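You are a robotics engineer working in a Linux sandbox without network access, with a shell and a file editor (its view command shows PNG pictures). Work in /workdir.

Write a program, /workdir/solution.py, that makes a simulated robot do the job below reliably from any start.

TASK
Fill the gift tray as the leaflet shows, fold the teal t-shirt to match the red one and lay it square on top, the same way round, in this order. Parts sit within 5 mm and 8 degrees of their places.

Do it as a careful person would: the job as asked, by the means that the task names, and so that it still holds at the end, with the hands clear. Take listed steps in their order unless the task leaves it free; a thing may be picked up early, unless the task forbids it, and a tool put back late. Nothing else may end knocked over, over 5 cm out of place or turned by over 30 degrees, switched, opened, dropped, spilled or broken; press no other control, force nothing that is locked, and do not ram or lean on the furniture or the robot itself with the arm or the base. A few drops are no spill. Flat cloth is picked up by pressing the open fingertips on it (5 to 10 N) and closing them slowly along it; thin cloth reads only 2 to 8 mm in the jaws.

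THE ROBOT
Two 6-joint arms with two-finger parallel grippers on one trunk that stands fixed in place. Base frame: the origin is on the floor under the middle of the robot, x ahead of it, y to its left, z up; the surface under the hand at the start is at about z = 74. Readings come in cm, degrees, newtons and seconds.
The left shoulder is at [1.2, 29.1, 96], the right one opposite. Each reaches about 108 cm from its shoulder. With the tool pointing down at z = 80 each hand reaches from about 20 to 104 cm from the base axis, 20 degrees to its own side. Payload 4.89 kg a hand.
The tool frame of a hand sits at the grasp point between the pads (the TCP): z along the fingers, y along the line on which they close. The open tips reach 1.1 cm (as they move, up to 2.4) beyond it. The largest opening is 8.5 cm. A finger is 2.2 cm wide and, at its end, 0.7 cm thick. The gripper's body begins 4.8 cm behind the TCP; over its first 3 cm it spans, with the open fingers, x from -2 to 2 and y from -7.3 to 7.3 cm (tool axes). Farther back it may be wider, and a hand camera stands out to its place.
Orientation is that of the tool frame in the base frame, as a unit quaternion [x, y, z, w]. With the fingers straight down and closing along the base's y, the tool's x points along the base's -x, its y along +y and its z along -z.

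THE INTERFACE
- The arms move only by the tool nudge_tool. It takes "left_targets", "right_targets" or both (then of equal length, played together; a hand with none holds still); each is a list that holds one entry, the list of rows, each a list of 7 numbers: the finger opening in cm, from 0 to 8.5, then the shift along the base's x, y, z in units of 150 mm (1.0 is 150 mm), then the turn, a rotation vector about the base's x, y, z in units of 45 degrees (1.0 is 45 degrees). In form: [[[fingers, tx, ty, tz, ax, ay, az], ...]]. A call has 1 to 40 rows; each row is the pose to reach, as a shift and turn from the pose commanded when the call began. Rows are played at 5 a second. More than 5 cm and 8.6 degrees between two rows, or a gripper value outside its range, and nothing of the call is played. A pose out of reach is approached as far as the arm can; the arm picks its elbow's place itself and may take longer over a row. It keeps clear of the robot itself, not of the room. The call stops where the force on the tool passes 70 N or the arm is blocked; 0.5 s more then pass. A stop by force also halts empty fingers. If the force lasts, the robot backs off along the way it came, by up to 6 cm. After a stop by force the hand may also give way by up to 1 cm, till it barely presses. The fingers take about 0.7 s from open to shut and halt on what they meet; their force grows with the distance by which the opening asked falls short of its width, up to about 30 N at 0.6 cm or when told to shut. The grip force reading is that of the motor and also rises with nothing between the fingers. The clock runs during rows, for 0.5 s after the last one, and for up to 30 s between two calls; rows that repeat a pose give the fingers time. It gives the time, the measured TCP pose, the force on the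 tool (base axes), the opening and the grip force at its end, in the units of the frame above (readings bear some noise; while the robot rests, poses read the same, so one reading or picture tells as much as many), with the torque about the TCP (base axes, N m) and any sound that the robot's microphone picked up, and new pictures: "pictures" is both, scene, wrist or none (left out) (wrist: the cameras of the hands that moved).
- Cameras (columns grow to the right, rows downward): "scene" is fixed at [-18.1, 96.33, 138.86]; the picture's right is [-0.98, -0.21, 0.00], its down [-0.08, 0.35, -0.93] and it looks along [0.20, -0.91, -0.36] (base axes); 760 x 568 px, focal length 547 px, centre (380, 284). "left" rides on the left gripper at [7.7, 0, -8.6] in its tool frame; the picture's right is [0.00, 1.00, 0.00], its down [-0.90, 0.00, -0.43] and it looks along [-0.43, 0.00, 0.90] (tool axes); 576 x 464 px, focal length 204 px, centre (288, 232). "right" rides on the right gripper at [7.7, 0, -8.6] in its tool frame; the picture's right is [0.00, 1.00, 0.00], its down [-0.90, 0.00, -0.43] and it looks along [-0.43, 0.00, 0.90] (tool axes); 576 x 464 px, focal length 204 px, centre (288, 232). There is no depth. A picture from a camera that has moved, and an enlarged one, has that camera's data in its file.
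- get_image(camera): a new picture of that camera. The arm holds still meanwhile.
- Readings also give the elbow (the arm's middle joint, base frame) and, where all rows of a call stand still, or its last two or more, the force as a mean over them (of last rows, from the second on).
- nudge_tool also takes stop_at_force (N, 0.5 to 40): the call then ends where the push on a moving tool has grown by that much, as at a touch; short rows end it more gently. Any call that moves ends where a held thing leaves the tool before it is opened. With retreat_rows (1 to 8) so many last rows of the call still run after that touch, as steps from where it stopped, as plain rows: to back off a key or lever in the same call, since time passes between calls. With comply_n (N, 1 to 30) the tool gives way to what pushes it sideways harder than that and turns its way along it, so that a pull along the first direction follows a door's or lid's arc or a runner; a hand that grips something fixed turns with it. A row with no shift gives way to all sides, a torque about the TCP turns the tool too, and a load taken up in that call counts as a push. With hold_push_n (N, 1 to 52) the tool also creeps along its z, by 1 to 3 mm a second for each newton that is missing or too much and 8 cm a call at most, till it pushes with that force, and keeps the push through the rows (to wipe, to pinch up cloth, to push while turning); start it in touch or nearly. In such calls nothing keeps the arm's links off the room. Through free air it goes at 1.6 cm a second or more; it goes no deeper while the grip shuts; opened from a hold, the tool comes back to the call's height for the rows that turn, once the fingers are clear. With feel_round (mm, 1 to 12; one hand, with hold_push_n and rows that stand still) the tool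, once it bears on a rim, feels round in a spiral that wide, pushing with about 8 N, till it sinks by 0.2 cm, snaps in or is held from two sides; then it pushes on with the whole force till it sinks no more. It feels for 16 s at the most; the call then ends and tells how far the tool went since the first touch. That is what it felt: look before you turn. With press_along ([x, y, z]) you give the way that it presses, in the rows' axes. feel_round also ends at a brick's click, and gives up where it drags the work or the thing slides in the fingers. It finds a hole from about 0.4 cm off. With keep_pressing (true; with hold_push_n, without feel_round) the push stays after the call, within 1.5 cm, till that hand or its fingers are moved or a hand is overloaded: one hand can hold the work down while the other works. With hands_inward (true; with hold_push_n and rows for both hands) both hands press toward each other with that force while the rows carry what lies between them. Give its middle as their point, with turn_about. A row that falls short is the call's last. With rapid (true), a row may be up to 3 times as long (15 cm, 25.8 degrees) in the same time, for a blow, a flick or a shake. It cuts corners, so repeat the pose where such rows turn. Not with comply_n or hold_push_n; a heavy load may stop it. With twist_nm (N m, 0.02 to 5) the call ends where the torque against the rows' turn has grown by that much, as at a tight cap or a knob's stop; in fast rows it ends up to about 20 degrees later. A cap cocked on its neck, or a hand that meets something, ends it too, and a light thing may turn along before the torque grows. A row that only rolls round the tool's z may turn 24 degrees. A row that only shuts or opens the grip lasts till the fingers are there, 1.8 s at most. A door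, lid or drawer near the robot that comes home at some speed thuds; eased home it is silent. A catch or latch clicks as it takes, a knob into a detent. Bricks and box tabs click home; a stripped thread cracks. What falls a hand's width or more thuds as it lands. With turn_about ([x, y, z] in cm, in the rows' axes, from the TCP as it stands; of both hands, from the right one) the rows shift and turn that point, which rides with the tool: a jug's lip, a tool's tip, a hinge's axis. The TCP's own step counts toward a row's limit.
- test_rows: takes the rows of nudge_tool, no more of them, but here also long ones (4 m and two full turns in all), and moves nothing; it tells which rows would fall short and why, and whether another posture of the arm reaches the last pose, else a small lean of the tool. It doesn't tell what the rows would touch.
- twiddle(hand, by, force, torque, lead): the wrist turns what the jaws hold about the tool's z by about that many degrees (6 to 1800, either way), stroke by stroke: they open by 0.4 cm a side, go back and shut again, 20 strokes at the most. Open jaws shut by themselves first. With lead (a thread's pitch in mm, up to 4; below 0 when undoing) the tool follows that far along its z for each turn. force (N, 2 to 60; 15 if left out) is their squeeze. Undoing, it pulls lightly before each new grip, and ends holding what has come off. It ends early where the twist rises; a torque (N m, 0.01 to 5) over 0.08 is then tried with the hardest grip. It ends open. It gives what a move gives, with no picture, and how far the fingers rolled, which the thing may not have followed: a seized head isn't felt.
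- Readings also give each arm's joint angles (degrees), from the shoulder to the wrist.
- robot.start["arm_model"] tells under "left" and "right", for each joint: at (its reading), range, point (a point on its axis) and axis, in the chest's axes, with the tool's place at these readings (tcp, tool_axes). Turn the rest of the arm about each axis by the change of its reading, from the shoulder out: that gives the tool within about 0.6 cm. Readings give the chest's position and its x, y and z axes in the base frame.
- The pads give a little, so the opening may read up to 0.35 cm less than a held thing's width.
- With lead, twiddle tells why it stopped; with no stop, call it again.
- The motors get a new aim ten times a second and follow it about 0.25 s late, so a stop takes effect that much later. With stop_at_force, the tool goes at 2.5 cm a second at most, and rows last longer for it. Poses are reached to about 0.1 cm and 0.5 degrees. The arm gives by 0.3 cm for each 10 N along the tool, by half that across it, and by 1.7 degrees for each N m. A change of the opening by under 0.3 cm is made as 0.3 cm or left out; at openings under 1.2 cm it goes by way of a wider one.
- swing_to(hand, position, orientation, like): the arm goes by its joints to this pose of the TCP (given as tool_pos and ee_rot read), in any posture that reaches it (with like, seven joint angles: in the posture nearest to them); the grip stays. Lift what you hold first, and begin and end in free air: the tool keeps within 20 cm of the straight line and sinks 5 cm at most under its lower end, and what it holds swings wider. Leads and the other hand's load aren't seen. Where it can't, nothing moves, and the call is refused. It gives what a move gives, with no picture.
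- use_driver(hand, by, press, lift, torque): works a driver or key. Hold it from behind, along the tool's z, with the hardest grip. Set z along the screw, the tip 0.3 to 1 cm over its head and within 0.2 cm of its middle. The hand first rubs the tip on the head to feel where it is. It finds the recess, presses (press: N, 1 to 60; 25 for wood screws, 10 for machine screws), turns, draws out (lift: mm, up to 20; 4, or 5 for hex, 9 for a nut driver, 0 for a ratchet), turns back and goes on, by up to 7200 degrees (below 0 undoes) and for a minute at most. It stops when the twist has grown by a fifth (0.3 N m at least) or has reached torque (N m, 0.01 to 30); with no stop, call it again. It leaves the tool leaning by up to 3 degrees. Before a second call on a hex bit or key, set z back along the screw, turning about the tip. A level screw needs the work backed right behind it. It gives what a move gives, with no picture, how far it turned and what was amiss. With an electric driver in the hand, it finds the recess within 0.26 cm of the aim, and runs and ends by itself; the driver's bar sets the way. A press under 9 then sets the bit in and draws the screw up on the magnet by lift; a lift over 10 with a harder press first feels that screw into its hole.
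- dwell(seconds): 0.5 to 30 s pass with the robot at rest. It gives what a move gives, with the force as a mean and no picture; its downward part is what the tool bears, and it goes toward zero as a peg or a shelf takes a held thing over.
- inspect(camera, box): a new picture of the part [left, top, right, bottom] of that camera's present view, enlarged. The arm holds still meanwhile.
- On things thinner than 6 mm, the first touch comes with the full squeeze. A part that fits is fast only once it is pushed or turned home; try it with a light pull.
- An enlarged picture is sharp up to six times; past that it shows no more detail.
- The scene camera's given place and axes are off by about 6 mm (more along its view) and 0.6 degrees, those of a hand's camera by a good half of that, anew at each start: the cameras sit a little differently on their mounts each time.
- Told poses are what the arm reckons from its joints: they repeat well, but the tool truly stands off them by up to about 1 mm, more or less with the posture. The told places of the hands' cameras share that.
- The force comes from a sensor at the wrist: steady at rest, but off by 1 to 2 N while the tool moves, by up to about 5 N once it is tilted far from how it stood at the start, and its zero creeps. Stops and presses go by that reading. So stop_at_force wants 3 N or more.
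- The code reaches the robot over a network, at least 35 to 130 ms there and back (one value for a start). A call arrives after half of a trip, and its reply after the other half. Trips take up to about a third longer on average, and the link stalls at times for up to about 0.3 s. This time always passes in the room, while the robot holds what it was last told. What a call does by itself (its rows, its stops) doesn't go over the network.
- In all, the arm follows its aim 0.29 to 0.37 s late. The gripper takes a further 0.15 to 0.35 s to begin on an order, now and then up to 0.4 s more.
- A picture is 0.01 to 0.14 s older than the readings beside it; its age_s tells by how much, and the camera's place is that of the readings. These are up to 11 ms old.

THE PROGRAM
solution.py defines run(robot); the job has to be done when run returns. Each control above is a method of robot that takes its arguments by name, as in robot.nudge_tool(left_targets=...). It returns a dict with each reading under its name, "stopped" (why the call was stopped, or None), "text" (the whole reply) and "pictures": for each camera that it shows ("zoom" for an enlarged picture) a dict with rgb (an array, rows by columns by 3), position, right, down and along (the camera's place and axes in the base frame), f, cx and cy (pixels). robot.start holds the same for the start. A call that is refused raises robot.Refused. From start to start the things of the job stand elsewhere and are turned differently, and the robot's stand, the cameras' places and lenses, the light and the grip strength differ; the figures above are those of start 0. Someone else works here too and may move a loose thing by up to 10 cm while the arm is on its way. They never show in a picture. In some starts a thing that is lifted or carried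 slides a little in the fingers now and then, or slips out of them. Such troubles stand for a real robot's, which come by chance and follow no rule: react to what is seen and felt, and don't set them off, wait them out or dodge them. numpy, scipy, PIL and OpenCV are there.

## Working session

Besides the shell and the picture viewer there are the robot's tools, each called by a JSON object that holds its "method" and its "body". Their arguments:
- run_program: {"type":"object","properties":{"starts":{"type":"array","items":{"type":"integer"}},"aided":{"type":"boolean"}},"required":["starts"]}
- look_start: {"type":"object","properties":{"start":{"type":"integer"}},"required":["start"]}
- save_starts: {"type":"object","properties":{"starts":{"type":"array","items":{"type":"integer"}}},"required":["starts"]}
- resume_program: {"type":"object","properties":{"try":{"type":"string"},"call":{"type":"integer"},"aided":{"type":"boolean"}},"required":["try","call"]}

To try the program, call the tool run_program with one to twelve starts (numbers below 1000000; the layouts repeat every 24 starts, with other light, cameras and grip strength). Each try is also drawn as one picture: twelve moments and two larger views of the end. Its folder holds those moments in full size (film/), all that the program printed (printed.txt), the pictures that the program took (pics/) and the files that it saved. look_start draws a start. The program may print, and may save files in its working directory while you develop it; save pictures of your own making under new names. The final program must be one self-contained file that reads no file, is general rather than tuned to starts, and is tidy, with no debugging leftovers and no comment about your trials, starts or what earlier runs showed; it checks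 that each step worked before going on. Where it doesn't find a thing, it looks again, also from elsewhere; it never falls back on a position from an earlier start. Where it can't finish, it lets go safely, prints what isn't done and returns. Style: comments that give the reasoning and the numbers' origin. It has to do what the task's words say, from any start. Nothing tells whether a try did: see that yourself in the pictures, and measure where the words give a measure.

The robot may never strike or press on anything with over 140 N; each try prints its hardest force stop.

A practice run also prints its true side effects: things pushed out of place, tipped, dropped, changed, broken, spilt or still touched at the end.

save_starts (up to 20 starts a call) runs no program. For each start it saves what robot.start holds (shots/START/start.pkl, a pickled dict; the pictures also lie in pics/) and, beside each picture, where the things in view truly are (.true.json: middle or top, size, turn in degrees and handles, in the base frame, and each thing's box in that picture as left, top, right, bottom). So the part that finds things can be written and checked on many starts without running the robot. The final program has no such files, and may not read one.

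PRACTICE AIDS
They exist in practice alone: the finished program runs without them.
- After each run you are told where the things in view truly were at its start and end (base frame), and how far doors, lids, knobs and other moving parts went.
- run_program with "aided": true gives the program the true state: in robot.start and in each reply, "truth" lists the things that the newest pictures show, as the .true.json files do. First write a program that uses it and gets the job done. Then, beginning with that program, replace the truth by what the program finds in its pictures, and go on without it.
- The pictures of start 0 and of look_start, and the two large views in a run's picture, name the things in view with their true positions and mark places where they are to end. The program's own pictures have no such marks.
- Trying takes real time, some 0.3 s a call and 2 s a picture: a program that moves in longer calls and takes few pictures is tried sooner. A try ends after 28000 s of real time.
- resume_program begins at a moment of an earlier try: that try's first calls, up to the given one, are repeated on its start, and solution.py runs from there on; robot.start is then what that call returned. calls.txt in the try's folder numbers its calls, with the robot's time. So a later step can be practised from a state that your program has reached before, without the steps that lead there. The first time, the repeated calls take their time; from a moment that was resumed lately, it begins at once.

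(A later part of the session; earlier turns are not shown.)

```bash
cd /workdir && cat src/b_tray.py src/c_fill.py
```

```text
# ------------------------------------------------------------------ the tray and its parts

# The tray's frame has its origin in the tray's middle and x towards the shirts' collars.
# These sizes are measured in top views of the tray.
TRAY_HALF = np.array([19.25, 12.5])
INSERT_TOP, POCKET_FLOOR, RIM_TOP = TABLE + 4.2, TABLE + 3.6, TABLE + 4.5
INSERT_MIDDLE, INSERT_END = np.array([-13.3, 0.0]), -7.5
PILE_MIDDLE, PILE_SIZE, PILE_TOP = np.array([5.5, 0.0]), np.array([22.9, 18.9]), TABLE + 2.45

ANGLES = np.arange(0, 360, 5)
CIRCLE = np.array([unit(a) for a in ANGLES])
# Outlines from above.  A part's x axis points to the purse's stud or to the strap's outer end.
BANGLE = 2.65 * CIRCLE
PURSE = np.array([np.sign(c) * (1.55, 2.45) + 0.35 * c for c in turned(CIRCLE, 2.5)])
COIL_AXIS = np.array([-0.11, 0.11])            # the spiral's axis is off the middle of its outline
COIL = CIRCLE * (2.72 - 0.46 * (-ANGLES[:, None] % 360) / 360) + COIL_AXIS


class Part:
    """A kind of part, and the pocket and turn that the leaflet gives it."""

    def __init__(self, name, colour, outline, height, pocket, pocket_size, turn):
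        self.name, self.colour, self.outline, self.height = name, colour, outline, height
        self.pocket, self.pocket_size, self.turn = np.array(pocket), np.array(pocket_size), turn

    def home(self, tray):
        return np.array([*placed(self.pocket, tray), tray[2] + (self.turn or 0)])


# The leaflet's step 2 fills the back row and its step 3 the front row.
PARTS = [Part('purple bracelet', 'purple', BANGLE, 1.8, (-11.15, -8.65), (5.72, 5.72), None),
         Part('leather strap', 'rust', COIL, 2.2, (-11.15, 0), (5.72, 5.72), 90),
         Part('yellow bracelet', 'yellow', BANGLE, 1.8, (-11.15, 8.65), (5.72, 5.72), None),
         Part('red purse', 'rust', PURSE, 1.9, (-16.58, -4.63), (4.14, 6.04), 180),
         Part('green purse', 'green', PURSE, 1.9, (-16.58, 4.63), (4.14, 6.04), 180)]


def insert_edges():
    """Short pieces of the insert's edges: middle, direction to the pale side, and is it a pocket's."""
    pieces = []
    for part in PARTS:
        for out in (np.array(d) for d in ((1, 0), (-1, 0), (0, 1), (0, -1))):
            for along in (-0.22, 0.22):
                pieces.append((*(part.pocket + (out / 2 + along * out[::-1]) * part.pocket_size), *out, 1))
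    for y in np.linspace(-10, 10, 7):
        pieces += [(INSERT_END, y, -1, 0, 0), (0.25 - TRAY_HALF[0], y, 1, 0, 0)]
    for x in np.linspace(-17, -10, 4):
        pieces += [(x, side * (TRAY_HALF[1] - 0.25), 0, -side, 0) for side in (1, -1)]
    pieces = np.array(pieces)
    return pieces[:, :2], pieces[:, 2:4], pieces[:, 4] > 0


EDGE_MIDDLES, EDGE_NORMALS, EDGE_OF_POCKET = insert_edges()


def edge_contrast(view, tray, offsets):
    """For each edge piece and offset across it, how much paler its pale side is."""
    pale = np.log(cv2.GaussianBlur(view.rgb[..., 2], (3, 3), 0.7).astype(np.float32) + 8)
    tint = view.colours()[1]
    across = EDGE_MIDDLES[:, None] + offsets[:, None] * EDGE_NORMALS[:, None]

    def mean(image, shift):
        rows = [across + shift * EDGE_NORMALS[:, None] + along * EDGE_NORMALS[:, None, ::-1]
                for along in np.linspace(-0.7, 0.7, 7)]
        return np.mean([view.sample(image, at_height(placed(r, tray), INSERT_TOP), np.nan) for r in rows], 0)

    contrast = np.nan_to_num(mean(pale, 0.07) - mean(pale, -0.07))
    # A part that stands in the way has an edge too, but one side of it is coloured.
    hidden = (mean(tint, 0.25) > 0.25) | (EDGE_OF_POCKET[:, None] & (mean(tint, -0.15) > 0.4))
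    return np.where(hidden, 0, np.minimum(contrast, 1.5))


def seek_insert(view, tray):
    """The tray's frame near a rough one: where most of the insert's edges agree."""
    offsets = np.arange(-3.5, 3.51, 0.05)
    shifts = grid((0, 0), 2.5, 0.1).reshape(-1, 2)
    columns = np.rint((shifts @ EDGE_NORMALS.T - offsets[0]) / 0.05).astype(int)
    best = -1, tray
    for turn in tray[2] + np.arange(-8, 8.1, 2):
        frame = np.array([*(placed(INSERT_MIDDLE, tray) - turned(INSERT_MIDDLE, turn)), turn])
        contrast = ndimage.maximum_filter1d(np.clip(edge_contrast(view, frame, offsets), 0, 0.25), 5)
        scores = contrast[np.arange(len(contrast)), columns].sum(1)
        if scores.max() > best[0]:
            best = scores.max(), np.array([*placed(shifts[scores.argmax()], frame), turn])
    return best[1]


def fit_insert(views, tray, mount, calibrate=False):
    """Fit the tray's frame to the insert's edges, and with views from several sides the
    camera's mounting error too.  Returns both and the share of edge pieces that fit."""
    state = np.concatenate([tray, mount])
    free = 9 if calibrate else 3
    for window in (0.7, 0.4, 0.25):
        offsets, found = np.arange(-window, window, 0.02), []
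        for view in views:
            view = View(view.picture, state[3:])
            contrast = edge_contrast(view, state[:3], offsets)
            seen = contrast.max(1) > 0.08
            points = EDGE_MIDDLES + offsets[contrast.argmax(1)][:, None] * EDGE_NORMALS
            found.append((view, seen, view.project(at_height(placed(points[seen], state[:3]), INSERT_TOP))))

        def misfit(values):
            trial = np.concatenate([values, state[free:]])
            gaps = [((local(View(view.picture, trial[3:]).ground(pixels, INSERT_TOP), trial[:3])
                      - EDGE_MIDDLES[seen]) * EDGE_NORMALS[seen]).sum(1) / 0.06 for view, seen, pixels in found]
            return np.concatenate(gaps + [trial[3:] / 0.4])    # mounts are off by about 0.4 cm and degrees

        fit = least_squares(misfit, state[:free], loss='soft_l1')
        state[:free] = fit.x
    return state[:3], state[3:], np.sum(abs(fit.fun[:-6]) < 2) / len(views) / len(EDGE_MIDDLES)


def find_pile(view):
    """A rough frame of the tray from the red shirt in it, or None."""
    points, cell = grid((88, -40), (30, 50), 0.25), 0.25
    red = view.sample(view.mask('red'), at_height(points, PILE_TOP))
    for blob in blobs(cv2.morphologyEx(red, cv2.MORPH_OPEN, np.ones((5, 5), np.uint8)))[:1]:
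        middle, size, turn = cv2.minAreaRect(points[blob].astype(np.float32))
        if blob.sum() * cell ** 2 > 0.6 * PILE_SIZE.prod() and norm(np.sort(size)[::-1] - PILE_SIZE) < 4:
            turn = wrap(turn + (0 if size[0] > size[1] else 90), 180)
            return np.array([*(middle - turned(PILE_MIDDLE, turn)), turn])
    return None


def find_table_edge(view):
    """The x of the table's near edge: the wooden floor is tinted and the table is not."""
    points = grid((64, -18), (12, 18), 0.2)
    tint = np.median(view.sample(view.colours()[1], at_height(points, TABLE), 1.0), axis=1)
    return points[np.argmax(np.cumsum(np.minimum(tint, 0.4) - 0.2)), 0, 0]


def floor_under(xy, tray):
    """The height on which a part at this place stands."""
    x, y = local(xy[:2], tray)
    if abs(x) > TRAY_HALF[0] or abs(y) > TRAY_HALF[1]:
        return TABLE
    if any(norm((x, y) - part.pocket) < 0.45 for part in PARTS):
        return POCKET_FLOOR
    return INSERT_TOP if x < INSERT_END else PILE_TOP


def spot_parts(view, tray, table_edge):
    """Rough places of the parts in a wide view: {part: xy}."""
    points, cell = grid((84, -22), (28, 52), 0.15), 0.15
    in_tray = (abs(local(points, tray)) < TRAY_HALF).all(-1)
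    spots = at_height(points, np.where(in_tray, INSERT_TOP, TABLE) + 1.2)
    brightness = view.sample(view.colours()[2], spots)
    # The red shirt's print, the ribbon reels beyond the tray and the floor have the parts' colours too.
    wrong = ((abs(local(points, tray) - PILE_MIDDLE) < (7, 6)).all(-1)
             | (local(points, tray)[..., 1] < -TRAY_HALF[1] - 6) | (points[..., 0] < table_edge + 0.6))
    best = {}
    for colour in {part.colour for part in PARTS}:
        mask = (view.sample(view.mask(colour) * 255, spots) > 100) & ~wrong
        gap = 5 if colour == 'rust' else 9     # a bracelet's thin ring may show gaps
        mask = cv2.morphologyEx(mask.astype(np.uint8), cv2.MORPH_CLOSE, np.ones((gap, gap), np.uint8))
        for blob in blobs(mask):
            middle, size, _ = cv2.minAreaRect(points[blob].astype(np.float32))
            area = blob.sum() * cell ** 2
            if area < (8 if colour in ('rust', 'green') else 2.5) or min(size) < 3 or max(size) > 9:
                continue
            kinds = [part for part in PARTS if part.colour == colour]
            if colour == 'rust':       # the purse's red is about as bright as the table, the strap's under half
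                kinds = kinds[1:] if np.median(brightness[blob]) > -0.58 else kinds[:1]
            best.setdefault(kinds[0], np.array(middle))
    return best


def fit_part(view, part, guess, floor, strict=True):
    """Fit a part's frame to its outline, from a guess within about 1.5 cm.  None if it isn't there."""
    mask = cv2.morphologyEx(view.mask(part.colour), cv2.MORPH_OPEN, np.ones((2, 2), np.uint8))
    mask[rows, columns] = norm(view.ground(np.c_[columns, rows], floor + part.height * 0.7) - guess[:2]) < 4.8
    patches = blobs(cv2.morphologyEx(mask, cv2.MORPH_CLOSE, np.ones((5, 5), np.uint8)))
    if not patches or patches[0].sum() < 150:
        return None
    top = floor + part.height - 0.1            # the edges are rounded by about 0.1 cm
    hull = cv2.convexHull(np.argwhere(patches[0])[:, ::-1].astype(np.float32))[:, 0]
    extent = (view.ground(hull, top) @ CIRCLE.T).max(0)

    def misfit(values):
        """How far the picture's outline reaches past the model's in each direction."""
        rim = placed(part.outline, values)
        foot = view.ground(view.project(at_height(rim, floor + 0.3)), top)
        return extent - (np.vstack([rim, foot]) @ CIRCLE.T).max(0) - values[3]

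    middle = 2 * extent @ CIRCLE / len(CIRCLE)
    turns = [guess[2]] if len(guess) > 2 else [0] if part.turn is None else range(0, 360, 45)
    fit = min((least_squares(misfit, [*middle, turn, 0], loss='soft_l1', f_scale=0.04, x_scale=[1, 1, 30, 1])
               for turn in turns), key=lambda f: f.cost)
    slack = 1 if strict else 2.5               # a slanting view misses some of the dark sides
    if np.percentile(abs(fit.fun), 70) > 0.1 * slack or abs(fit.x[3]) > 0.25 * slack:
        return None
    frame = np.array([*fit.x[:2], wrap(fit.x[2])])
    if len(guess) == 2 and part.outline is PURSE:
        # The outline is the same both ways round; the brass stud sits 0.9 cm off the middle.
        gold = view.mask('yellow').astype(np.float32)
        studs = [view.sample(gold, at_height(placed(grid((x, 0), 0.5, 0.05), frame), top + 0.2)).mean()
                 for x in (0.9, -0.9)]
        if max(studs) < 0.05:
            return None
        frame[2] += 180 * np.argmax(studs)
    if len(guess) == 2 and part.outline is COIL:
        # The strap's end is a step of one thickness in the outline.
        angles = frame[2] + np.arange(-40, 40, 0.5)
        band = np.array([[unit(a) * r for a in angles] for r in (2.42, 2.48, 2.54)]) + placed(COIL_AXIS, frame)
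        inside = view.sample(mask.astype(np.float32), at_height(band, top + 0.1)).mean(0)
        frame[2] = angles[np.argmax(np.cumsum(inside - 0.5))]
    return frame


PARK = {hand: pose((66, 36 * side, 106), 0, OPEN) for hand, side in SIDE.items()}
GRIP_HEIGHT = 1.1      # fingertips above a part's foot: in a pocket they then clear the tray's rim
CARRY_FOOT = RIM_TOP + 2.3                     # clears the tallest part in its pocket by 1 cm


def over(hand, xy, z, yaw=0, opening=OPEN):
    """The upright pose that puts the camera above xy, or as near to it as the arm reaches."""
    tcp = xy[:2] + CAMERA_ARM * unit(yaw)
    tcp -= max(radius(hand, tcp) - (UPRIGHT_REACH - 2), 0) * unit(outward(hand, tcp))
    return pose((*tcp, z), yaw, opening)


class Filler:
    """Finds the tray and puts the parts into it."""

    def __init__(self, rig):
        self.rig, self.tray, self.table_edge = rig, None, None
        self.spots, self.cloth = {}, np.zeros((0, 2))

    def travel(self, hand, goal):
        """Go to a pose by way of a height that is above the tray and the heap of cloth."""
        start = self.rig.aim[hand]
        level = max(min(start[2], goal[2]), TABLE + 12)
        self.rig.move({hand: [changed(start, max(level - start[2], 0)), changed(goal, max(level - goal[2], 0)), goal]},
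                      hold=1)

    def insert_view(self, z, yaw=0):
        middle = placed(INSERT_MIDDLE, self.tray)
        self.travel('right', over('right', middle, z, yaw, self.rig.aim['right'][6]))
        return self.rig.zoom('right', self.rig.look('right'), ring(middle, 15, INSERT_TOP))

    def find_tray(self):
        """Find the tray by the red shirt in it, then exactly by its insert."""
        for place in ((80, -48, 108), (82, -62, 112), (80, -28, 116)):
            self.travel('right', pose(place, 0, self.rig.aim['right'][6]))
            rough = find_pile(self.rig.look('right'))
            if rough is not None:
                self.tray = rough
                if self.refit_tray():
                    return
        raise GiveUp('the tray was not found')

    def refit_tray(self):
        view = self.insert_view(98)
        tray, _, share = fit_insert([view], seek_insert(view, self.tray), self.rig.mount['right'])
        if share > 0.35:
            self.tray = tray
        return share > 0.35

    def calibrate(self):
        """Views from three sides tell the camera's mounting error, which is more than a pocket's play."""
        for _ in range(3):
            self.find_tray()
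            views = [self.insert_view(z, yaw) for z, yaw in ((100, 0), (92, 90), (88, 0), (92, -90))]
            tray, mount, share = fit_insert(views, self.tray, np.zeros(6), calibrate=True)
            if share > 0.55:
                self.tray, self.rig.mount['right'] = tray, mount
                return
        raise GiveUp('the views of the tray do not agree')

    def tray_stayed(self, view):
        """Whether a view at hand still shows the tray where it was; if not, find it anew."""
        tray, _, share = fit_insert([view], self.tray, self.rig.mount['right'])
        if share > 0.22 and norm(placed(INSERT_MIDDLE, tray) - placed(INSERT_MIDDLE, self.tray)) < 0.35:
            return True
        self.follow_tray()
        return False

    def follow_tray(self):
        if not self.refit_tray():
            self.find_tray()

    def survey(self, wanted):
        """Look over the table, from one place after another, until the wanted part shows."""
        for place in ((82, -22, 108), (80, -50, 104), (78, 2, 112), (88, -32, 100), (70, -30, 96)):
            self.travel('right', pose(place, 0, OPEN))
            view = self.rig.look('right')
            if self.table_edge is None:
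                self.table_edge = find_table_edge(view)
            close = self.rig.zoom('right', view, ring(place - np.array([3, 0, 0]), 26, TABLE))
            for seen in (close, view):
                self.spots.update(spot_parts(seen, self.tray, self.table_edge))
            self.cloth = view.ground(np.argwhere(view.mask('teal'))[::9, ::-1], TABLE + 2)
            if wanted in self.spots:
                return self.spots[wanted]
        raise GiveUp(f'the {wanted.name} was not found')

    def measure(self, hand, part, xy):
        """A part's frame, seen from straight above it, or None if it is not there."""
        floor = floor_under(xy, self.tray)
        self.travel(hand, over(hand, xy, floor + 13))
        view = self.rig.zoom(hand, self.rig.look(hand), ring(xy, 4.5, floor + part.height))
        frame = fit_part(view, part, xy[:2], floor)
        if frame is not None and floor_under(frame, self.tray) != floor:
            frame = fit_part(view, part, frame[:2], floor_under(frame, self.tray))
        return frame

    def room(self, part, frame, yaw):
        """The gap between the open fingers round a part and whatever else stands near, up to 2 cm."""
        things = [ring(xy, 3, 0)[:, :2] for other, xy in self.spots.items() if other is not part] + [self.cloth]
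        if floor_under(frame, self.tray) == TABLE:
            # The tray's wall is higher than a part, where the fingers' linkage is 1 cm wider.
            things.append(placed([(x, TRAY_HALF[1] + 1) for x in np.arange(-20, 20.0)], self.tray))
        closing = unit(yaw + 90)
        half = np.ptp(turned(part.outline, frame[2]) @ closing) / 2
        fingers = [frame[:2] + s * (half + 1.2) * closing + t * unit(yaw) for s in (1, -1) for t in (0.8, -0.8)]
        return min(2.0, *(norm(np.vstack(things) - finger).min(initial=9) for finger in fingers))

    def choose_grip(self, hand, part, frame, goal):
        """The hand's yaw for picking and the turn it then makes: most room first, least twist second."""
        if part.outline is PURSE:              # flat sides only
            yaws = wrap(frame[2] + np.arange(0, 360, 90))
        elif part.outline is COIL:             # no pad on the strap's end
            yaws = wrap(frame[2] + np.r_[-50:51:10, 130:231:10])
        else:
            yaws = np.arange(-90, 91, 10)

        def merit(yaw, turn):
            there = np.array([*goal[:2], frame[2] + turn])
            twist = max(abs(yaw - outward(hand, frame)), abs(yaw + turn - outward(hand, goal)))
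            # The wrist turns by 175 degrees either way from about 12 degrees off the outward direction.
            return min(self.room(part, frame, yaw), self.room(part, there, yaw + turn)) - twist / 300 - 9 * (twist > 158)

        turn = wrap(goal[2] - frame[2])
        options = [(yaw, -yaw if part.turn is None else t) for yaw in yaws for t in (turn, turn - 360 * np.sign(turn))]
        return max(options, key=lambda option: merit(*option))

    def carry(self, hand, part, frame, goal_of, floor_there):
        """Pick a part up and set it down at goal_of(); returns None if it was not brought there,
        else whether it went all the way down."""
        rig, floor = self.rig, floor_under(frame, self.tray)
        yaw, turn = self.choose_grip(hand, part, frame, goal_of())
        closing = unit(yaw + 90)
        across = turned(part.outline, frame[2]) @ closing
        width, offset = np.ptp(across), closing * (across.max() + across.min()) / 2
        rise = GRIP_HEIGHT + tip_length(width)
        grip = pose((*(frame[:2] + offset), floor + rise), yaw, width + 1.6)

        # Someone may have moved the part while the arm came, so look once more from just above.
        self.travel(hand, changed(grip, 3.0))
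        again = fit_part(rig.look(hand), part, frame, floor, strict=False)
        if again is None or norm(again[:2] - frame[:2]) > 0.7:
            return None
        if not rig.move({hand: grip}, step=0.5, hold=1, stop_at_force=6):
            return None
        squeeze = width - 0.8                  # 0.6 cm short of the width gives the full grip
        rig.move({hand: changed(grip, opening=squeeze)}, hold=1)

        def held():
            return abs(rig.opening(hand) - width) < 0.6

        def at_goal(foot):
            return pose((*(goal_of()[:2] + turned(offset, turn)), foot + rise), yaw + turn, squeeze)

        foot = max(CARRY_FOOT, floor + 3)
        if held():
            rig.move({hand: [changed(grip, foot - floor, squeeze), at_goal(foot)]}, step=3.5, hold=1)
        if held() and floor_there != TABLE and not self.tray_stayed(rig.look(hand)) and held():
            self.travel(hand, at_goal(foot))
        if not held():
            return None
        rig.move({hand: at_goal(floor_there + 1.6)}, step=1.5, hold=1)
        down = rig.move({hand: at_goal(floor_there + 0.05)}, step=0.25, hold=1, stop_at_force=4)
        rig.move({hand: changed(rig.aim[hand], opening=width + 1.0)}, hold=2)
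        return down

    def hand_over(self, part, xy):
        """Have the left hand bring a part that lies beyond the right hand's reach."""
        taken = np.vstack([self.cloth] + [spot for other, spot in self.spots.items() if other is not part])
        free = max(grid((self.table_edge + 11, 0), (4, 10), 2).reshape(-1, 2), key=lambda p: norm(taken - p).min())
        self.travel('right', PARK['right'])
        frame = self.measure('left', part, xy)
        if frame is not None:
            self.carry('left', part, frame, lambda: np.array([*free, frame[2]]), TABLE)
        self.travel('left', PARK['left'])

    def seated(self, part, frame, down=True):
        """The task allows 5 mm and 8 degrees.  A part that was not felt to go down may ride on the
        pocket's rim, so it passes only well within the pocket's play."""
        if frame is None:
            return False
        play = 0.38 if down else (part.pocket_size - np.ptp(turned(part.outline, part.turn or 0), axis=0)) / 2 - 0.04
        return ((abs(local(frame[:2], self.tray) - part.pocket) < play).all()
                and (part.turn is None or abs(wrap(frame[2] - part.home(self.tray)[2])) < 5))

    def fit(self, part):
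        """Bring one part into its pocket, and look that it sits there."""
        frame = None
        for _ in range(8):
            if frame is None:
                xy = self.spots[part] if part in self.spots else self.survey(part)
                del self.spots[part]
                if radius('right', xy) > UPRIGHT_REACH + 1:
                    self.hand_over(part, xy)
                    continue
                frame = self.measure('right', part, xy)
            if frame is None:
                continue
            down = self.carry('right', part, frame, lambda: part.home(self.tray), POCKET_FLOOR)
            self.follow_tray()
            frame = None if down is None else self.measure('right', part, part.home(self.tray))
            if self.seated(part, frame, down):
                self.spots[part] = frame[:2]
                return
        raise GiveUp(f'the {part.name} is not in its pocket')

    def fill(self):
        self.rig.move({'left': PARK['left']})
        self.calibrate()
        self.survey(PARTS[0])
        for part in PARTS:
            self.fit(part)
        # A later part may have pushed an earlier one.
        for part in PARTS[:-1]:
            if not self.seated(part, self.measure('right', part, part.home(self.tray))):
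                del self.spots[part]
                self.fit(part)
```

```bash
cd /workdir && cat src/d_shirt.py src/e_fold.py
```

```text
# ------------------------------------------------------------------ seeing the teal shirt

# The shirt's frame has its origin between the collar's two points, y across the shirt and
# x down to the hem.  The pattern is measured in top views of the shirt lying flat.
COLLAR, SHOULDER, SLEEVE, CUFF, ARMPIT, HEM = (np.array(p) for p in (
    (0, 5.1), (4.6, 14.0), (11.7, 25.4), (20.0, 20.1), (18.6, 16.2), (43.3, 15.5)))
HALF_PATTERN = np.array([(1.7, 0), (1.25, 2.8), COLLAR, SHOULDER, SLEEVE, CUFF, ARMPIT, HEM])
CELL = 0.25
CLOTH_GRID = grid((85, -15), (42, 65), CELL)
PRINT = np.array([14.0, 0.0])                  # the yellow sun, which is on the front only
FINGER_ROWS = 0.12                             # fingers hide the picture from here down (in focal lengths)


def resampled(polygon, step):
    """Evenly spaced points round a polygon, and the outward normals there."""
    if cv2.contourArea(polygon.astype(np.float32), oriented=True) < 0:
        polygon = polygon[::-1]
    closed = np.vstack([polygon, polygon[:1]])
    run = np.r_[0, np.cumsum(norm(np.diff(closed, axis=0)))]
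    at = np.linspace(0, run[-1], max(int(run[-1] / step), 8), endpoint=False)
    points = np.column_stack([np.interp(at, run, column) for column in closed.T])
    along = np.roll(points, -1, 0) - np.roll(points, 1, 0)
    return points, along[:, ::-1] * (1, -1) / np.maximum(norm(along), 1e-6)[:, None]


PATTERN, PATTERN_NORMALS = resampled(np.vstack([HALF_PATTERN, HALF_PATTERN[:0:-1] * (1, -1)]), 1.0)


class Cloth:
    """The teal shirt from above.  Later views only add what the fingers or the frame hide in the first."""

    def __init__(self, views, z=TABLE + 0.4):
        points = at_height(CLOTH_GRID, z)
        teal, self.print, known = np.zeros((3, *points.shape[:2]), bool)
        for view in views:
            teal |= ~known & (view.sample(view.mask('teal') * 255, points) > 127)
            self.print |= ~known & (view.sample(view.mask('yellow') * 255, points) > 127)
            clear = np.zeros(view.rgb.shape[:2], np.uint8)
            clear[2:int(view.centre[1] + FINGER_ROWS * view.focal), 2:-2] = 1
            known |= view.sample(clear, points) > 0
        patches = blobs(cv2.morphologyEx((teal | self.print).astype(np.uint8), cv2.MORPH_CLOSE, np.ones((3, 3), np.uint8)))
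        if not patches or patches[0].sum() * CELL ** 2 < 60:
            raise GiveUp('the teal shirt was not found')
        self.mask = ndimage.binary_fill_holes(patches[0])
        self.print &= self.mask
        self.points, self.area = CLOTH_GRID[self.mask], self.mask.sum() * CELL ** 2
        border = max(cv2.findContours(self.mask.astype(np.uint8), cv2.RETR_EXTERNAL, cv2.CHAIN_APPROX_NONE)[0], key=len)
        border = CLOTH_GRID[border[:, 0, 1], border[:, 0, 0]]
        self.rim, self.normals = resampled(ndimage.gaussian_filter1d(border, 1.2, axis=0, mode='wrap'), 0.5)
        self.tree = cKDTree(self.rim)
        self.nearest = self.tree.query(CLOTH_GRID[::2, ::2])[1]

    def cells(self, points, every=1):
        index = np.rint((points - CLOTH_GRID[0, 0]) / (CELL * every)).astype(int)
        index = np.clip(index, 0, (np.array(self.mask.shape) - 1) // every)
        return index[..., 0], index[..., 1]

    def covers(self, points):
        return self.mask[self.cells(points)]

    def agreement(self, points, normals, slack):
        """For pattern points laid on the table: 1 on an edge that faces the same way, down to 0."""
        index = self.nearest[self.cells(points, 2)]
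        gap = points - self.rim[index]
        across = abs((gap * self.normals[index]).sum(-1))
        facing = (normals * self.normals[index]).sum(-1)
        return np.clip(1.5 - across / slack, 0, 1) * np.clip((facing - 0.8) / 0.1, 0, 1) * (norm(gap) < slack + 0.6)

    def settle(self, frame, use):
        """Refine a frame of the pattern on the edges that agree with it."""
        for slack in (1.2, 0.9, 0.7, 0.6):
            points = placed(PATTERN[use], frame)
            weight = self.agreement(points, turned(PATTERN_NORMALS[use], frame[2]), slack)
            index, middle = self.tree.query(points)[1], points.mean(0)
            normals, arms = self.normals[index], points - middle
            rows = np.c_[normals, (arms[:, 0] * normals[:, 1] - arms[:, 1] * normals[:, 0]) / 20] * weight[:, None]
            gaps = ((self.rim[index] - points) * normals).sum(1) * weight
            step = np.linalg.solve(rows.T @ rows + 0.3 * np.eye(3), rows.T @ gaps)
            turn = np.degrees(step[2] / 20)
            frame = np.array([*(middle + turned(frame[:2] - middle, turn) + step[:2]), frame[2] + turn])
        return frame

    def match(self, use=slice(None)):
        """Lay the pattern on the outline: its frame, and how well each pattern point agrees."""
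        mine, span = self.rim[::3], 6          # chords of 9 cm along both outlines are laid on each other
        chords = np.roll(mine, -span, 0) - mine
        theirs = np.roll(PATTERN, -9, 0) - PATTERN
        i, j = np.nonzero(abs(norm(chords)[:, None] - norm(theirs)) < 0.6)
        spin = (chords[i] @ (1, 1j)) / (theirs[j] @ (1, 1j))
        spin /= abs(spin)
        shift = (mine + chords / 2)[i] @ (1, 1j) - spin * ((PATTERN + theirs / 2)[j] @ (1, 1j))
        points = spin[:, None] * (PATTERN[use][::2] @ (1, 1j)) + shift[:, None]
        normals = spin[:, None] * (PATTERN_NORMALS[use][::2] @ (1, 1j))
        rough = self.agreement(np.stack([points.real, points.imag], -1), np.stack([normals.real, normals.imag], -1), 1.2)
        frames = [self.settle(np.array([shift[k].real, shift[k].imag, np.angle(spin[k], deg=True)]), use)
                  for k in np.argsort(-rough.sum(1))[:40]]
        fits = [self.agreement(placed(PATTERN, f), turned(PATTERN_NORMALS, f[2]), 0.7) for f in frames]
        best = int(np.argmax([fit[use].sum() for fit in fits]))
        return frames[best], fits[best]

    def corners(self):
        """Tips of the outline: place, direction into the cloth, and likeness to a flat corner of the pattern."""
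        def legs(count):
            return np.roll(self.rim, count, 0) - self.rim, np.roll(self.rim, -count, 0) - self.rim

        def angle(count):
            back, ahead = legs(count)
            return np.angle((back @ (1, 1j)) / (ahead @ (1, 1j)), deg=True) % 360

        near, far = angle(3), angle(8)
        blunt = near + far
        tips = np.nonzero((blunt == ndimage.minimum_filter1d(blunt, 11, mode='wrap')) & (far < max(140, far.min() + 20)))[0]
        back, ahead = legs(8)
        inward = back / norm(back)[:, None] + ahead / norm(ahead)[:, None]
        # A corner of the cloth is a sharp right angle between straight edges; a fold's end is round.
        likeness = np.clip(1.3 - abs(near - 100) / 35 - abs(far - 93) / 35 - (8 - norm(back) - norm(ahead)), 0, 1)
        return [(self.rim[k], bearing(inward[k]), likeness[k]) for k in tips]

    def box(self, near):
        """The frame and size of the rectangle round the cloth, with its x axis near this direction."""
        turn = near + wrap(cv2.minAreaRect(self.rim.astype(np.float32))[2] - near, 90)
        # The least rectangle leans on single bumps, so its turn is refined on the straight sides.
        slants = wrap(np.degrees(np.arctan2(self.normals[:, 1], self.normals[:, 0])) - turn, 90)
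        turn += np.mean(slants[abs(slants) < 12])
        points = turned(self.rim, -turn)
        return np.array([*turned((points.min(0) + points.max(0)) / 2, turn), turn]), np.ptp(points, axis=0)

    def edge(self, frame, axis, sign, lanes):
        """How far the cloth reaches along an axis of a frame, in 2 cm wide lanes across that axis."""
        points = local(self.points, frame)
        return np.array([sign * np.max(sign * points[abs(points[:, 1 - axis] - lane) < 1, axis], initial=-99)
                         for lane in lanes])


# ------------------------------------------------------------------ handling the shirt

class Setback(Exception):
    """A move with the cloth went wrong; the work goes on from whatever lies there."""


BITE, HOLD = 4.5, 3.4          # the jaws' opening for a pinch, and how far in from the edge they then hold
WIDTH = 18.6                   # aimed at; a little under the red shirt's, since folds are round
SHIRT_Y = 3.0                  # the shirt is folded here, where both arms reach all of it
OPT = dict(tilt=10, fling=0, wipe=1, shake=1, near_lean=30)


def peek(folder, name):
    pass


class Grip:
    """A pinch at a corner or on an edge.  The hand leans only across its jaws, so that both
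    fingertips touch; the inner finger stays put while the outer one pushes the edge up to it."""

    def __init__(self, hand, point, inward, yaw, lean):
        self.hand, self.yaw, self.lean = hand, yaw, lean * unit(yaw)
        self.closing = unit(yaw + 90) * (unit(yaw + 90) @ unit(inward))
        self.point = point + 2.0 * unit(inward) + (HOLD - 2.0) * self.closing
        # 0.2 cm under the table top makes the arm press with 7 N; a leaning finger is 1.1 cm lower at its edge.
        self.z = TABLE - 0.2 + 1.1 * np.sin(np.radians(abs(lean)))

    def at(self, opening, up=0.0):
        return tip_pose((*(self.point - self.closing * opening / 2), self.z + up), self.yaw, opening, self.lean)

    @classmethod
    def choices(cls, hand, point, inward, closing, turn=0, least_lean=0):
        """The pinches in reach, best first: closing as wanted, leaning little, and leaving the
        wrist room for a later turn."""
        found, out = [], outward(hand, point)
        for yaw in wrap(closing + 90 + np.arange(0, 360, 15) - out) + out:
            sign = 1 if abs(yaw - out) < 90 else -1
            # Beyond 40 degrees the camera would touch the table.
            grips = ((lean, cls(hand, point, inward, yaw, sign * lean)) for lean in range(least_lean, 41, 5))
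            lean, grip = next(((lean, g) for lean, g in grips
                               if min(spare_reach(hand, g.at(BITE, up)) for up in (0, 6)) > 0.5), (0, None))
            if grip and abs(yaw - out) < 150 and abs(yaw + turn) < 175:
                found.append((abs(wrap(yaw + 90 - closing, 180)) / 45 + lean / 35 + abs(yaw - out) / 400, grip))
        return [grip for _, grip in sorted(found, key=lambda item: item[0])]


class Folder:
    """Spreads the teal shirt, folds it and lays it on the red one."""

    def __init__(self, rig, filler):
        self.rig, self.filler, self.edge = rig, filler, filler.table_edge
        self.random = np.random.default_rng(0)

    # ---- single moves

    def scan(self, z=TABLE + 0.4):
        views = []
        if norm(self.rig.aim['left'][:3] - self.rig.aim['right'][:3]) < 25:
            self.rig.move({hand: self.aside(hand, self.rig.aim[hand]) for hand in SIDE})
        for ahead, y, height, lean in ((17, -3, 33, 0), (21, -10, 36, 15)):
            self.rig.move({'left': PARK['left'],
                           'right': reaching('right', (self.edge + ahead, y, TABLE + height), 0, OPEN, lean)})
            views.append(self.rig.look('right'))
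        return Cloth(views, z)

    def carry(self, goals, holding=None, **options):
        """Move with cloth in the fingers, and see that it is still there."""
        arrived = self.rig.move(goals, **options)
        if any(self.rig.opening(hand) < 0.06 for hand in holding or goals):
            raise Setback('the cloth slipped out')
        if not arrived and 'stop_at_force' not in options:
            raise Setback('a move was cut short')
        return arrived

    @staticmethod
    def aside(hand, p):
        return p + (0, 9 * SIDE[hand], 3, 0, 0, 0, 0)

    def approach(self, grips):
        """The way down to the cloth; hands that work close together come in from their own sides."""
        close = int(len(grips) == 2 and norm(grips[0].point - grips[1].point) < 25)
        return {g.hand: [self.aside(g.hand, g.at(BITE, 7))] * close + [g.at(BITE, up) for up in (7, 1, 0)] for g in grips}

    def feasible(self, *grips):
        return self.rig.can(self.approach(grips))

    def pinch(self, *grips):
        if not self.rig.move(self.approach(grips)):
            raise Setback('the way to the cloth was blocked')
        self.carry({g.hand: [g.at(opening, 0.02 * k) for k, opening in enumerate((3, 1.5, 0, 0, 0))] for g in grips})

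    def release(self, ways):
        """Let go and wipe off: the piece that stood in the jaws is pushed over the way it should lie."""
        def path(hand):
            p, way = self.rig.aim[hand], unit(ways[hand]) * OPT['wipe']
            return [reaching(hand, tip_of(p) + (*(way * ahead), up), p[3], 3.0, lean=p[4:6])
                    for ahead, up in ((0, 0.1), (0.1, 0.2), (0.2, 0.3), (2.5, 0.3), (4.5, 1), (4.5, 8))]

        self.rig.move({hand: path(hand) for hand in ways})

    def let_go(self):
        """After a setback: put down whatever is still held, well inside the table."""
        rig = self.rig
        for hand in SIDE:
            rig.sync(hand)
            rig.move({hand: changed(rig.aim[hand], max(TABLE + 12 - rig.aim[hand][2], 0))})
        for hand, side in SIDE.items():
            if rig.aim[hand][6] == 0 and rig.opening(hand) > 0.06:
                high = max(tip_of(rig.aim[hand])[2], TABLE + 40)
                rig.move({hand: [reaching(hand, (self.edge + 18, 12 * side, z), 0) for z in (high, TABLE + 10)]})
            rig.move({hand: changed(rig.aim[hand], opening=OPEN)}, hold=1)
            rig.move({hand: [changed(rig.aim[hand], 6), PARK[hand]]})

    def tips(self):
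        return {hand: tip_of(self.rig.aim[hand]) for hand in SIDE}

    def stretch(self, places, yaws):
        """Lift the cloth between both hands and draw them apart till it is taut; returns their distance."""
        rig, tips = self.rig, self.tips()
        middle, line = (places['left'] + places['right']) / 2, places['left'] - places['right']
        line, gap = line / norm(line), norm(tips['left'] - tips['right'])

        def apart(distance):
            return {h: reaching(h, middle + SIDE[h] * line * distance / 2, yaws[h], least=45) for h in SIDE}

        gap = max(min(gap, norm(places['left'] - places['right'])) - 1.5, 20)
        self.carry({h: [reaching(h, tips[h] + (-2, 0, 6), rig.aim[h][3], lean=rig.aim[h][4:6]), goal]
                    for h, goal in apart(gap).items()})
        if self.carry(apart(62), step=1, stop_at_force=3.5):     # no two points of the shirt are 57 cm apart
            raise Setback('the cloth never came taut')
        tips = self.tips()
        return norm(tips['left'] - tips['right']) - 1.0          # the stop comes about 1 cm late

    def drape(self, ends, heights, yaws, lean):
        """Swing the hanging cloth out and draw it back onto the table, so that it trails flat."""
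        far = self.edge + 41

        def at(hand, x, z, least=45):
            return reaching(hand, (x, ends[hand][1], z), yaws[hand], least=least)

        if OPT['fling']:
            self.carry({h: at(h, far - 30, heights[h] + 2) for h in SIDE})
< truncated lines 279-283 >
...::2], lean)]
                        for h in SIDE}, step=4.8)

    def fold_over(self, feet, across, yaws, leans, end_height, arch=0.7):
        """Swing the held flap over: each hand goes to the mirror image of its hold in the fold line.
        feet are the points of that line nearest to the hands, across is the way they move."""
        tips, paths = self.tips(), {}
        for hand, foot in feet.items():
            start, length = self.rig.aim[hand], norm(tips[hand][:2] - foot)
            paths[hand] = []
            for share in (0.2, 0.4, 0.6, 0.8, 1):
                ahead, up = length * unit(180 - 180 * share) * (1, arch)
                tip = (*(foot + ahead * unit(across)), up + np.interp(share, (0, 0.4), (tips[hand][2], end_height)))
                yaw, lean = start[3] + share * (yaws[hand] - start[3]), start[4:6] + share * (leans[hand] - start[4:6])
                paths[hand].append(reaching(hand, tip, yaw, lean=lean))
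        self.carry(paths, step=4)
        peek(self, 'folded')
        self.release({hand: across for hand in feet})

    # ---- from the heap to a flat shirt

    def lowest_corner(self, hand):
        """Let the cloth hang from one hand and trail it onto the table, so that its lowest point,
        a corner, lies free for the other hand."""
        rig, other, side = self.rig, OTHER[hand], SIDE[hand]
        x = self.edge + 17
        top = reaching(hand, (x, -8 * side, TABLE + 62), outward(hand, (x, -8 * side)), least=60)
        lift = tip_of(rig.aim[hand]) + (-3, 0, 12)
        away = changed(rig.aim[other], 3, OPEN)
        self.carry({hand: [reaching(hand, lift, rig.aim[hand][3], lean=rig.aim[hand][4:6]), top], other: [away, PARK[other]]}, [hand], step=4.8)
        if OPT['shake']:
            self.carry({hand: [changed(top, up) for up in (-12, -12, 0, 0, -12, -12, 0, 0)]}, step=13, rapid=True)
        trail = [reaching(hand, (x, y * side, TABLE + z), 0, least=30) for y, z in ((-8, 54), (30, 20))]
        self.carry({hand: trail, other: [PARK[other], pose((x + 5, -14 * side, 104), 0, OPEN)]}, [hand], step=4.8)
        cloth = Cloth([rig.look(other)])
        ends = sorted((c for c in cloth.corners() if side * c[0][1] < 24), key=lambda c: side * c[0][1] - 3 * c[2])
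        for point, inward, _ in ends[:2]:
            for grip in Grip.choices(other, point, inward, inward)[:6]:
                if self.feasible(grip):
                    return self.pinch(grip)
        raise Setback('the trailing corner is out of reach')

    def shake_out(self, cloth, changes):
        """Hold the shirt by two opposite corners and lay it down; then its outline can be told."""
        def merit(corner):
            # Behind a heap the outline is only its top seen from aslant, so nearer tips are surer.
            point, _, likeness = corner
            far = max(min(radius(hand, point) for hand in SIDE) - 85, 0) / (8 if changes > 1 else 30)
            return likeness + norm(point - cloth.points.mean(0)) / 40 - far + 0.3 * self.random.random()

        corners = sorted(cloth.corners(), key=merit, reverse=True)
        grips = (grip for point, inward, _ in corners if point[0] > self.edge + 0.5
                 for hand in sorted(SIDE, key=lambda h: radius(h, point))[:1]
                 for grip in Grip.choices(hand, point, inward, inward)[:1])
        grip = next(grips, None)
        if grip is None:
            raise GiveUp('the teal shirt is out of reach')
        self.pinch(grip)
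        hand = grip.hand
        for _ in range(changes):
            self.lowest_corner(hand)
            hand = OTHER[hand]
        yaws = {h: 0 for h in SIDE}
        gap = self.stretch({h: np.array([self.edge + 25, 26 * side, TABLE + 40]) for h, side in SIDE.items()}, yaws)
        peek(self, 'taut')
        self.lay_plainly(gap, yaws)

    def lay_plainly(self, gap, yaws):
        """Lay the cloth down from two holds, with its farthest tip where both arms reach it."""
        ends = {h: np.array([self.edge + 8, side * gap / 2, TABLE + 4]) for h, side in SIDE.items()}
        self.drape(ends, {h: TABLE + 36 for h in SIDE}, yaws, 25)
        views = [self.rig.look(hand) for hand in SIDE]
        seen = np.vstack([view.ground(np.argwhere(view.mask('teal'))[:, ::-1], TABLE + 0.4) for view in views])
        seen = seen[(abs(seen - (self.edge + 25, 0)) < 30).all(1)]
        far = seen[np.argsort(seen[:, 0])[-40:]].mean(0) if len(seen) else np.zeros(2)
        print('far tip', far)
        shift = np.clip(-far[1], max(self.filler.tray[1] + TRAY_HALF[1] + 11 + gap / 2, -8), 8)
        self.carry({h: reaching(h, ends[h] + (-5, shift, -2.5), yaws[h] or 20 * side) for h, side in SIDE.items()}, step=3)
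        self.release({h: 110 * side for h, side in SIDE.items()})

    def side_grips(self, cloth):
        """Pinches at one side's sleeve tip and hem corner, if the outline shows both: (sleeve, hem)."""
        frame, fit = cloth.match()
        if fit.sum() < 55:                     # wrong matches of crumpled shapes stay under 45
            return None
        corners, pairs = cloth.corners(), []
        for side in (1, -1):
            pair = []
            for corner, inward in ((SLEEVE, -77), (HEM, -135)):
                point, inward = placed(corner * (1, side), frame), frame[2] + side * inward
                clean = fit[norm(PATTERN - corner * (1, side)) < 4].mean()
                tip = min(corners, key=lambda c: norm(c[0] - point))
                if clean > 0.75:
                    pair.append((point, inward, 1))
                elif norm(tip[0] - point) < 6 and abs(wrap(tip[1] - inward)) < 70:
                    pair.append((*tip[:2], 0.5 - norm(tip[0] - point) / 12))
            if len(pair) == 2 and min(p[0][0] for p in pair) > self.edge - 0.5:
                pairs.append(pair)
        for pair in sorted(pairs, key=lambda p: -p[0][2] - p[1][2]):
            for hands in sorted((('left', 'right'), ('right', 'left')),
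                                key=lambda h: SIDE[h[0]] * (pair[1][0][1] - pair[0][0][1])):
                turn = wrap(90 - bearing((pair[0][0] - pair[1][0]) * SIDE[hands[0]]))
                options = [Grip.choices(h, *p[:2], frame[2] + 90, turn)[:3] for h, p in zip(hands, pair)]
                for grips in zip(*options) if abs(turn) < 110 else ():
                    if self.feasible(*grips):
                        return grips
        return None

    def lay_by_side(self, sleeve, hem):
        """Lay the shirt flat, lengthwise in front of the robot, and fold the held side in without
        letting go.  Returns whether it lies face down."""
        rig, neck = self.rig, SIDE[sleeve.hand]
        self.pinch(sleeve, hem)
        turn = wrap(90 - bearing((sleeve.point - hem.point) * neck)) + 17 * neck
        yaws = {g.hand: 90 * np.sign(g.yaw + turn or 1) for g in (sleeve, hem)}
        # In the shirt's frame the holds are HOLD inside the tip, and diagonally inside the hem's corner.
        holds = {sleeve.hand: SLEEVE + (0.5, -3.3), hem.hand: HEM + (-1.4, -2.4)}
        frame = np.array([self.edge + 0.5 + WIDTH / 2, SHIRT_Y + neck * HEM[0] / 2, -90 * neck])
        ends = {h: np.array([*placed(p * (1, -neck), frame), TABLE + 3]) for h, p in holds.items()}
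        span = norm(holds[sleeve.hand] - holds[hem.hand])
        rise = span * np.sin(np.radians(OPT['tilt']))
        heights = {sleeve.hand: TABLE + 48, hem.hand: TABLE + 48 - rise}
        gap = self.stretch({h: np.array([self.edge + 24, ends[h][1], heights[h] + 2]) for h in SIDE}, yaws)
        print('gap', gap, span)
        peek(self, 'taut')
        if abs(gap - span) > 5:                # these were not the corners they seemed to be
            self.lay_plainly(gap, yaws)
            return False
        ends[hem.hand][1] -= neck * (gap - span)
        self.drape(ends, heights, yaws, 27)
        view = rig.look(sleeve.hand)
        spots = at_height(grid(placed(PRINT, frame), 9, 0.25), TABLE + 0.4)
        yellow = (view.sample(view.mask('yellow'), spots) > 0).sum() * 0.25 ** 2
        print('yellow', yellow)
        peek(self, 'draped')
        feet = {h: np.array([frame[0] - WIDTH / 2, ends[h][1]]) for h in SIDE}
        self.fold_over(feet, 0, yaws, {h: np.zeros(2) for h in SIDE}, TABLE + 1.3)
        return yellow < 4

    def near_fold(self, cloth):
        """For a flat shirt with one side folded in: its frame, the open side's sign and the fold's
        distance from the middle line as a straight line's two coefficients.  Else None."""
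        frame, fit = cloth.match()
        side = 1 if fit[PATTERN[:, 1] > 12].sum() > fit[PATTERN[:, 1] < -12].sum() else -1
        lanes = np.arange(6, 42, 2.5)
        reach = -side * cloth.edge(frame, 1, -side, lanes)
        line = np.polyfit(lanes, reach, 1)
        flat = fit[side * PATTERN[:, 1] > -5].mean()
        print('near_fold', frame, side, flat, np.polyval(line, (3, 43)), reach)
        if (flat > 0.8 and abs(np.polyval(line, (3, 43)) - WIDTH / 2).max() < 1.9
                and abs(np.polyval(line, lanes) - reach).max() < 1):
            return frame, side, line
        return None

    def lay_out(self):
        """Work until the shirt lies flat and face down with the near side folded in."""
        face_down = False
        for _ in range(OPT.get('rounds', 12)):
            cloth = self.scan()
            found = face_down and self.near_fold(cloth)
            if found:
                return found
            grips, face_down = self.side_grips(cloth), False
            try:
                if grips:
                    face_down = self.lay_by_side(*grips)
                else:
                    # From a heap the first hold is no corner, so it takes one more change of hands.
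                    self.shake_out(cloth, 2 if cloth.area < 450 else 1)
            except Setback as setback:
                print(setback)
                self.let_go()
        raise GiveUp('the teal shirt could not be spread out')

    # ---- folding

    def fold_far_side(self, frame, side, line):
        """Fold the open side in, parallel to the first fold."""
        width = (WIDTH + 2 * np.polyval(line, 5)) / 2      # halfway to having the collar dead in the middle
        ends = placed([(x, side * (width - np.polyval(line, x))) for x in (0, 43)], frame)
        along = (ends[1] - ends[0]) / norm(ends[1] - ends[0])
        across = bearing(along) - 90 * side
        corners = [(placed(c * (1, side), frame), frame[2] + side * inward) for c, inward in ((SLEEVE, -77), (HEM, -135))]
        corners.sort(key=lambda c: -c[0][1])
        options = [Grip.choices(hand, *corner, across)[:4] for hand, corner in zip(SIDE, corners)]
        grips = next((pair for pair in zip(*options) if self.feasible(*pair)), None)
        if grips is None:
            raise Setback('the far side is out of reach')
        self.pinch(*grips)
        feet = {g.hand: ends[0] + along * ((g.point - ends[0]) @ along) for g in grips}
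        yaws = {g.hand: g.yaw + wrap(across + 90 - g.yaw, 180) for g in grips}
        self.fold_over(feet, across, yaws, {h: np.zeros(2) for h in SIDE}, TABLE + 1.5)

    def fold_in_half(self, down):
        """Bring the hem up to the collar; down is the direction from the collar to the hem."""
        cloth = self.scan(TABLE + 0.6)
        frame, size = cloth.box(down)
        print('strip', frame, size, cloth.area / size.prod())
        if abs(size[0] - HEM[0]) > 3 or abs(size[1] - PILE_SIZE[1]) > 3 or cloth.area < 0.85 * size.prod():
            raise Setback('the side folds are not neat')
        # The hands are 12 cm apart, one behind the other, so the nearer one leans out of the way.
        lanes = sorted((-6, 6), key=lambda y: placed((0, y), frame)[0])
        near = 'right' if frame[1] > 0 else 'left'
        grips = []
        for hand, lane, least in ((near, lanes[0], OPT['near_lean']), (OTHER[near], lanes[1], 0)):
            point = placed((cloth.edge(frame, 0, 1, [lane])[0], lane), frame)
            grips += Grip.choices(hand, point, frame[2] + 180, frame[2], least_lean=least)[:1]
        if len(grips) < 2 or not self.feasible(*grips):
            raise Setback('the hem is out of reach')
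        self.pinch(*grips)
        # The hem is to end level with the dip of the neck, so that one pinch there takes both.
        feet = {g.hand: placed((HALF_PATTERN[0, 0] / 2, local(g.point, frame)[1]), frame) for g in grips}
        self.fold_over(feet, frame[2] + 180, {g.hand: g.yaw for g in grips},
                       {g.hand: g.lean * (g.hand == near) for g in grips}, TABLE + 1.8, 0.8)
        return frame[2]

    def put_in_tray(self, down):
        """Lift the face-down parcel by its open end and turn it over onto the red shirt."""
        rig = self.rig
        self.filler.follow_tray()
        cloth = self.scan(TABLE + 0.9)
        frame, size = cloth.box(down)
        print('parcel', frame, size, cloth.area / size.prod())
        if abs(size - PILE_SIZE).max() > 3.5 or cloth.area < 0.8 * size.prod():
            raise Setback('the last fold is not neat')
        point = placed((cloth.edge(frame, 0, -1, [0])[0], 0), frame)
        turn = wrap(self.filler.tray[2] - frame[2])
        grip = Grip.choices('right', point, frame[2], frame[2], turn)[0]
        length = size[0] / 2 - local(grip.point, frame)[0]
        self.pinch(grip)
        fold, yaw = placed((size[0] / 2 - 1.5, 0), frame), grip.yaw + turn
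        rise = [reaching('right', (*(fold - length * unit(a)[0] * unit(frame[2])), TABLE + 1 + length * unit(a)[1]), grip.yaw)
                for a in (20, 45, 70)]
        high = RIM_TOP + 4 + length
        self.carry({'right': rise + [reaching('right', (*fold, high), grip.yaw)]}, step=3.5)
        peek(self, 'hanging')
        tray = self.filler.tray
        foot, end = PILE_MIDDLE[0] - size[0] / 2 + 1.2, PILE_MIDDLE[0] - size[0] / 2 + length

        def above(x, z):
            return reaching('right', (*placed((x, 0), tray), z), yaw)

        self.carry({'right': above(foot, high)}, step=3.5, hold=3)
        peek(self, 'above')
        arc = [above(foot + (end - foot) * unit(a)[0], PILE_TOP + 1.6 + (length - 2.2) * unit(a)[1]) for a in (90, 75, 55, 35, 15, 0)]
        self.carry({'right': arc}, step=3)
        peek(self, 'placed')
        self.release({'right': tray[2]})

    def look_in_tray(self):
        tray = self.filler.tray
        self.rig.move({'right': over('right', placed(PILE_MIDDLE, tray) - (2, 0), 103)})
        view = self.rig.look('right')
        self.rig.zoom('right', view, ring(placed(PILE_MIDDLE, tray), 16, PILE_TOP))
        cloth = Cloth([view], PILE_TOP + 0.9)
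        frame, size = cloth.box(tray[2])
        print('in tray', local(frame[:2], tray) - PILE_MIDDLE, frame[2] - tray[2], size, cloth.area / size.prod(), cloth.print.sum() * CELL ** 2)

    def fold(self):
        frame, side, line = self.lay_out()
        self.fold_far_side(frame, side, line)
        self.put_in_tray(self.fold_in_half(frame[2]))
        self.look_in_tray()
```

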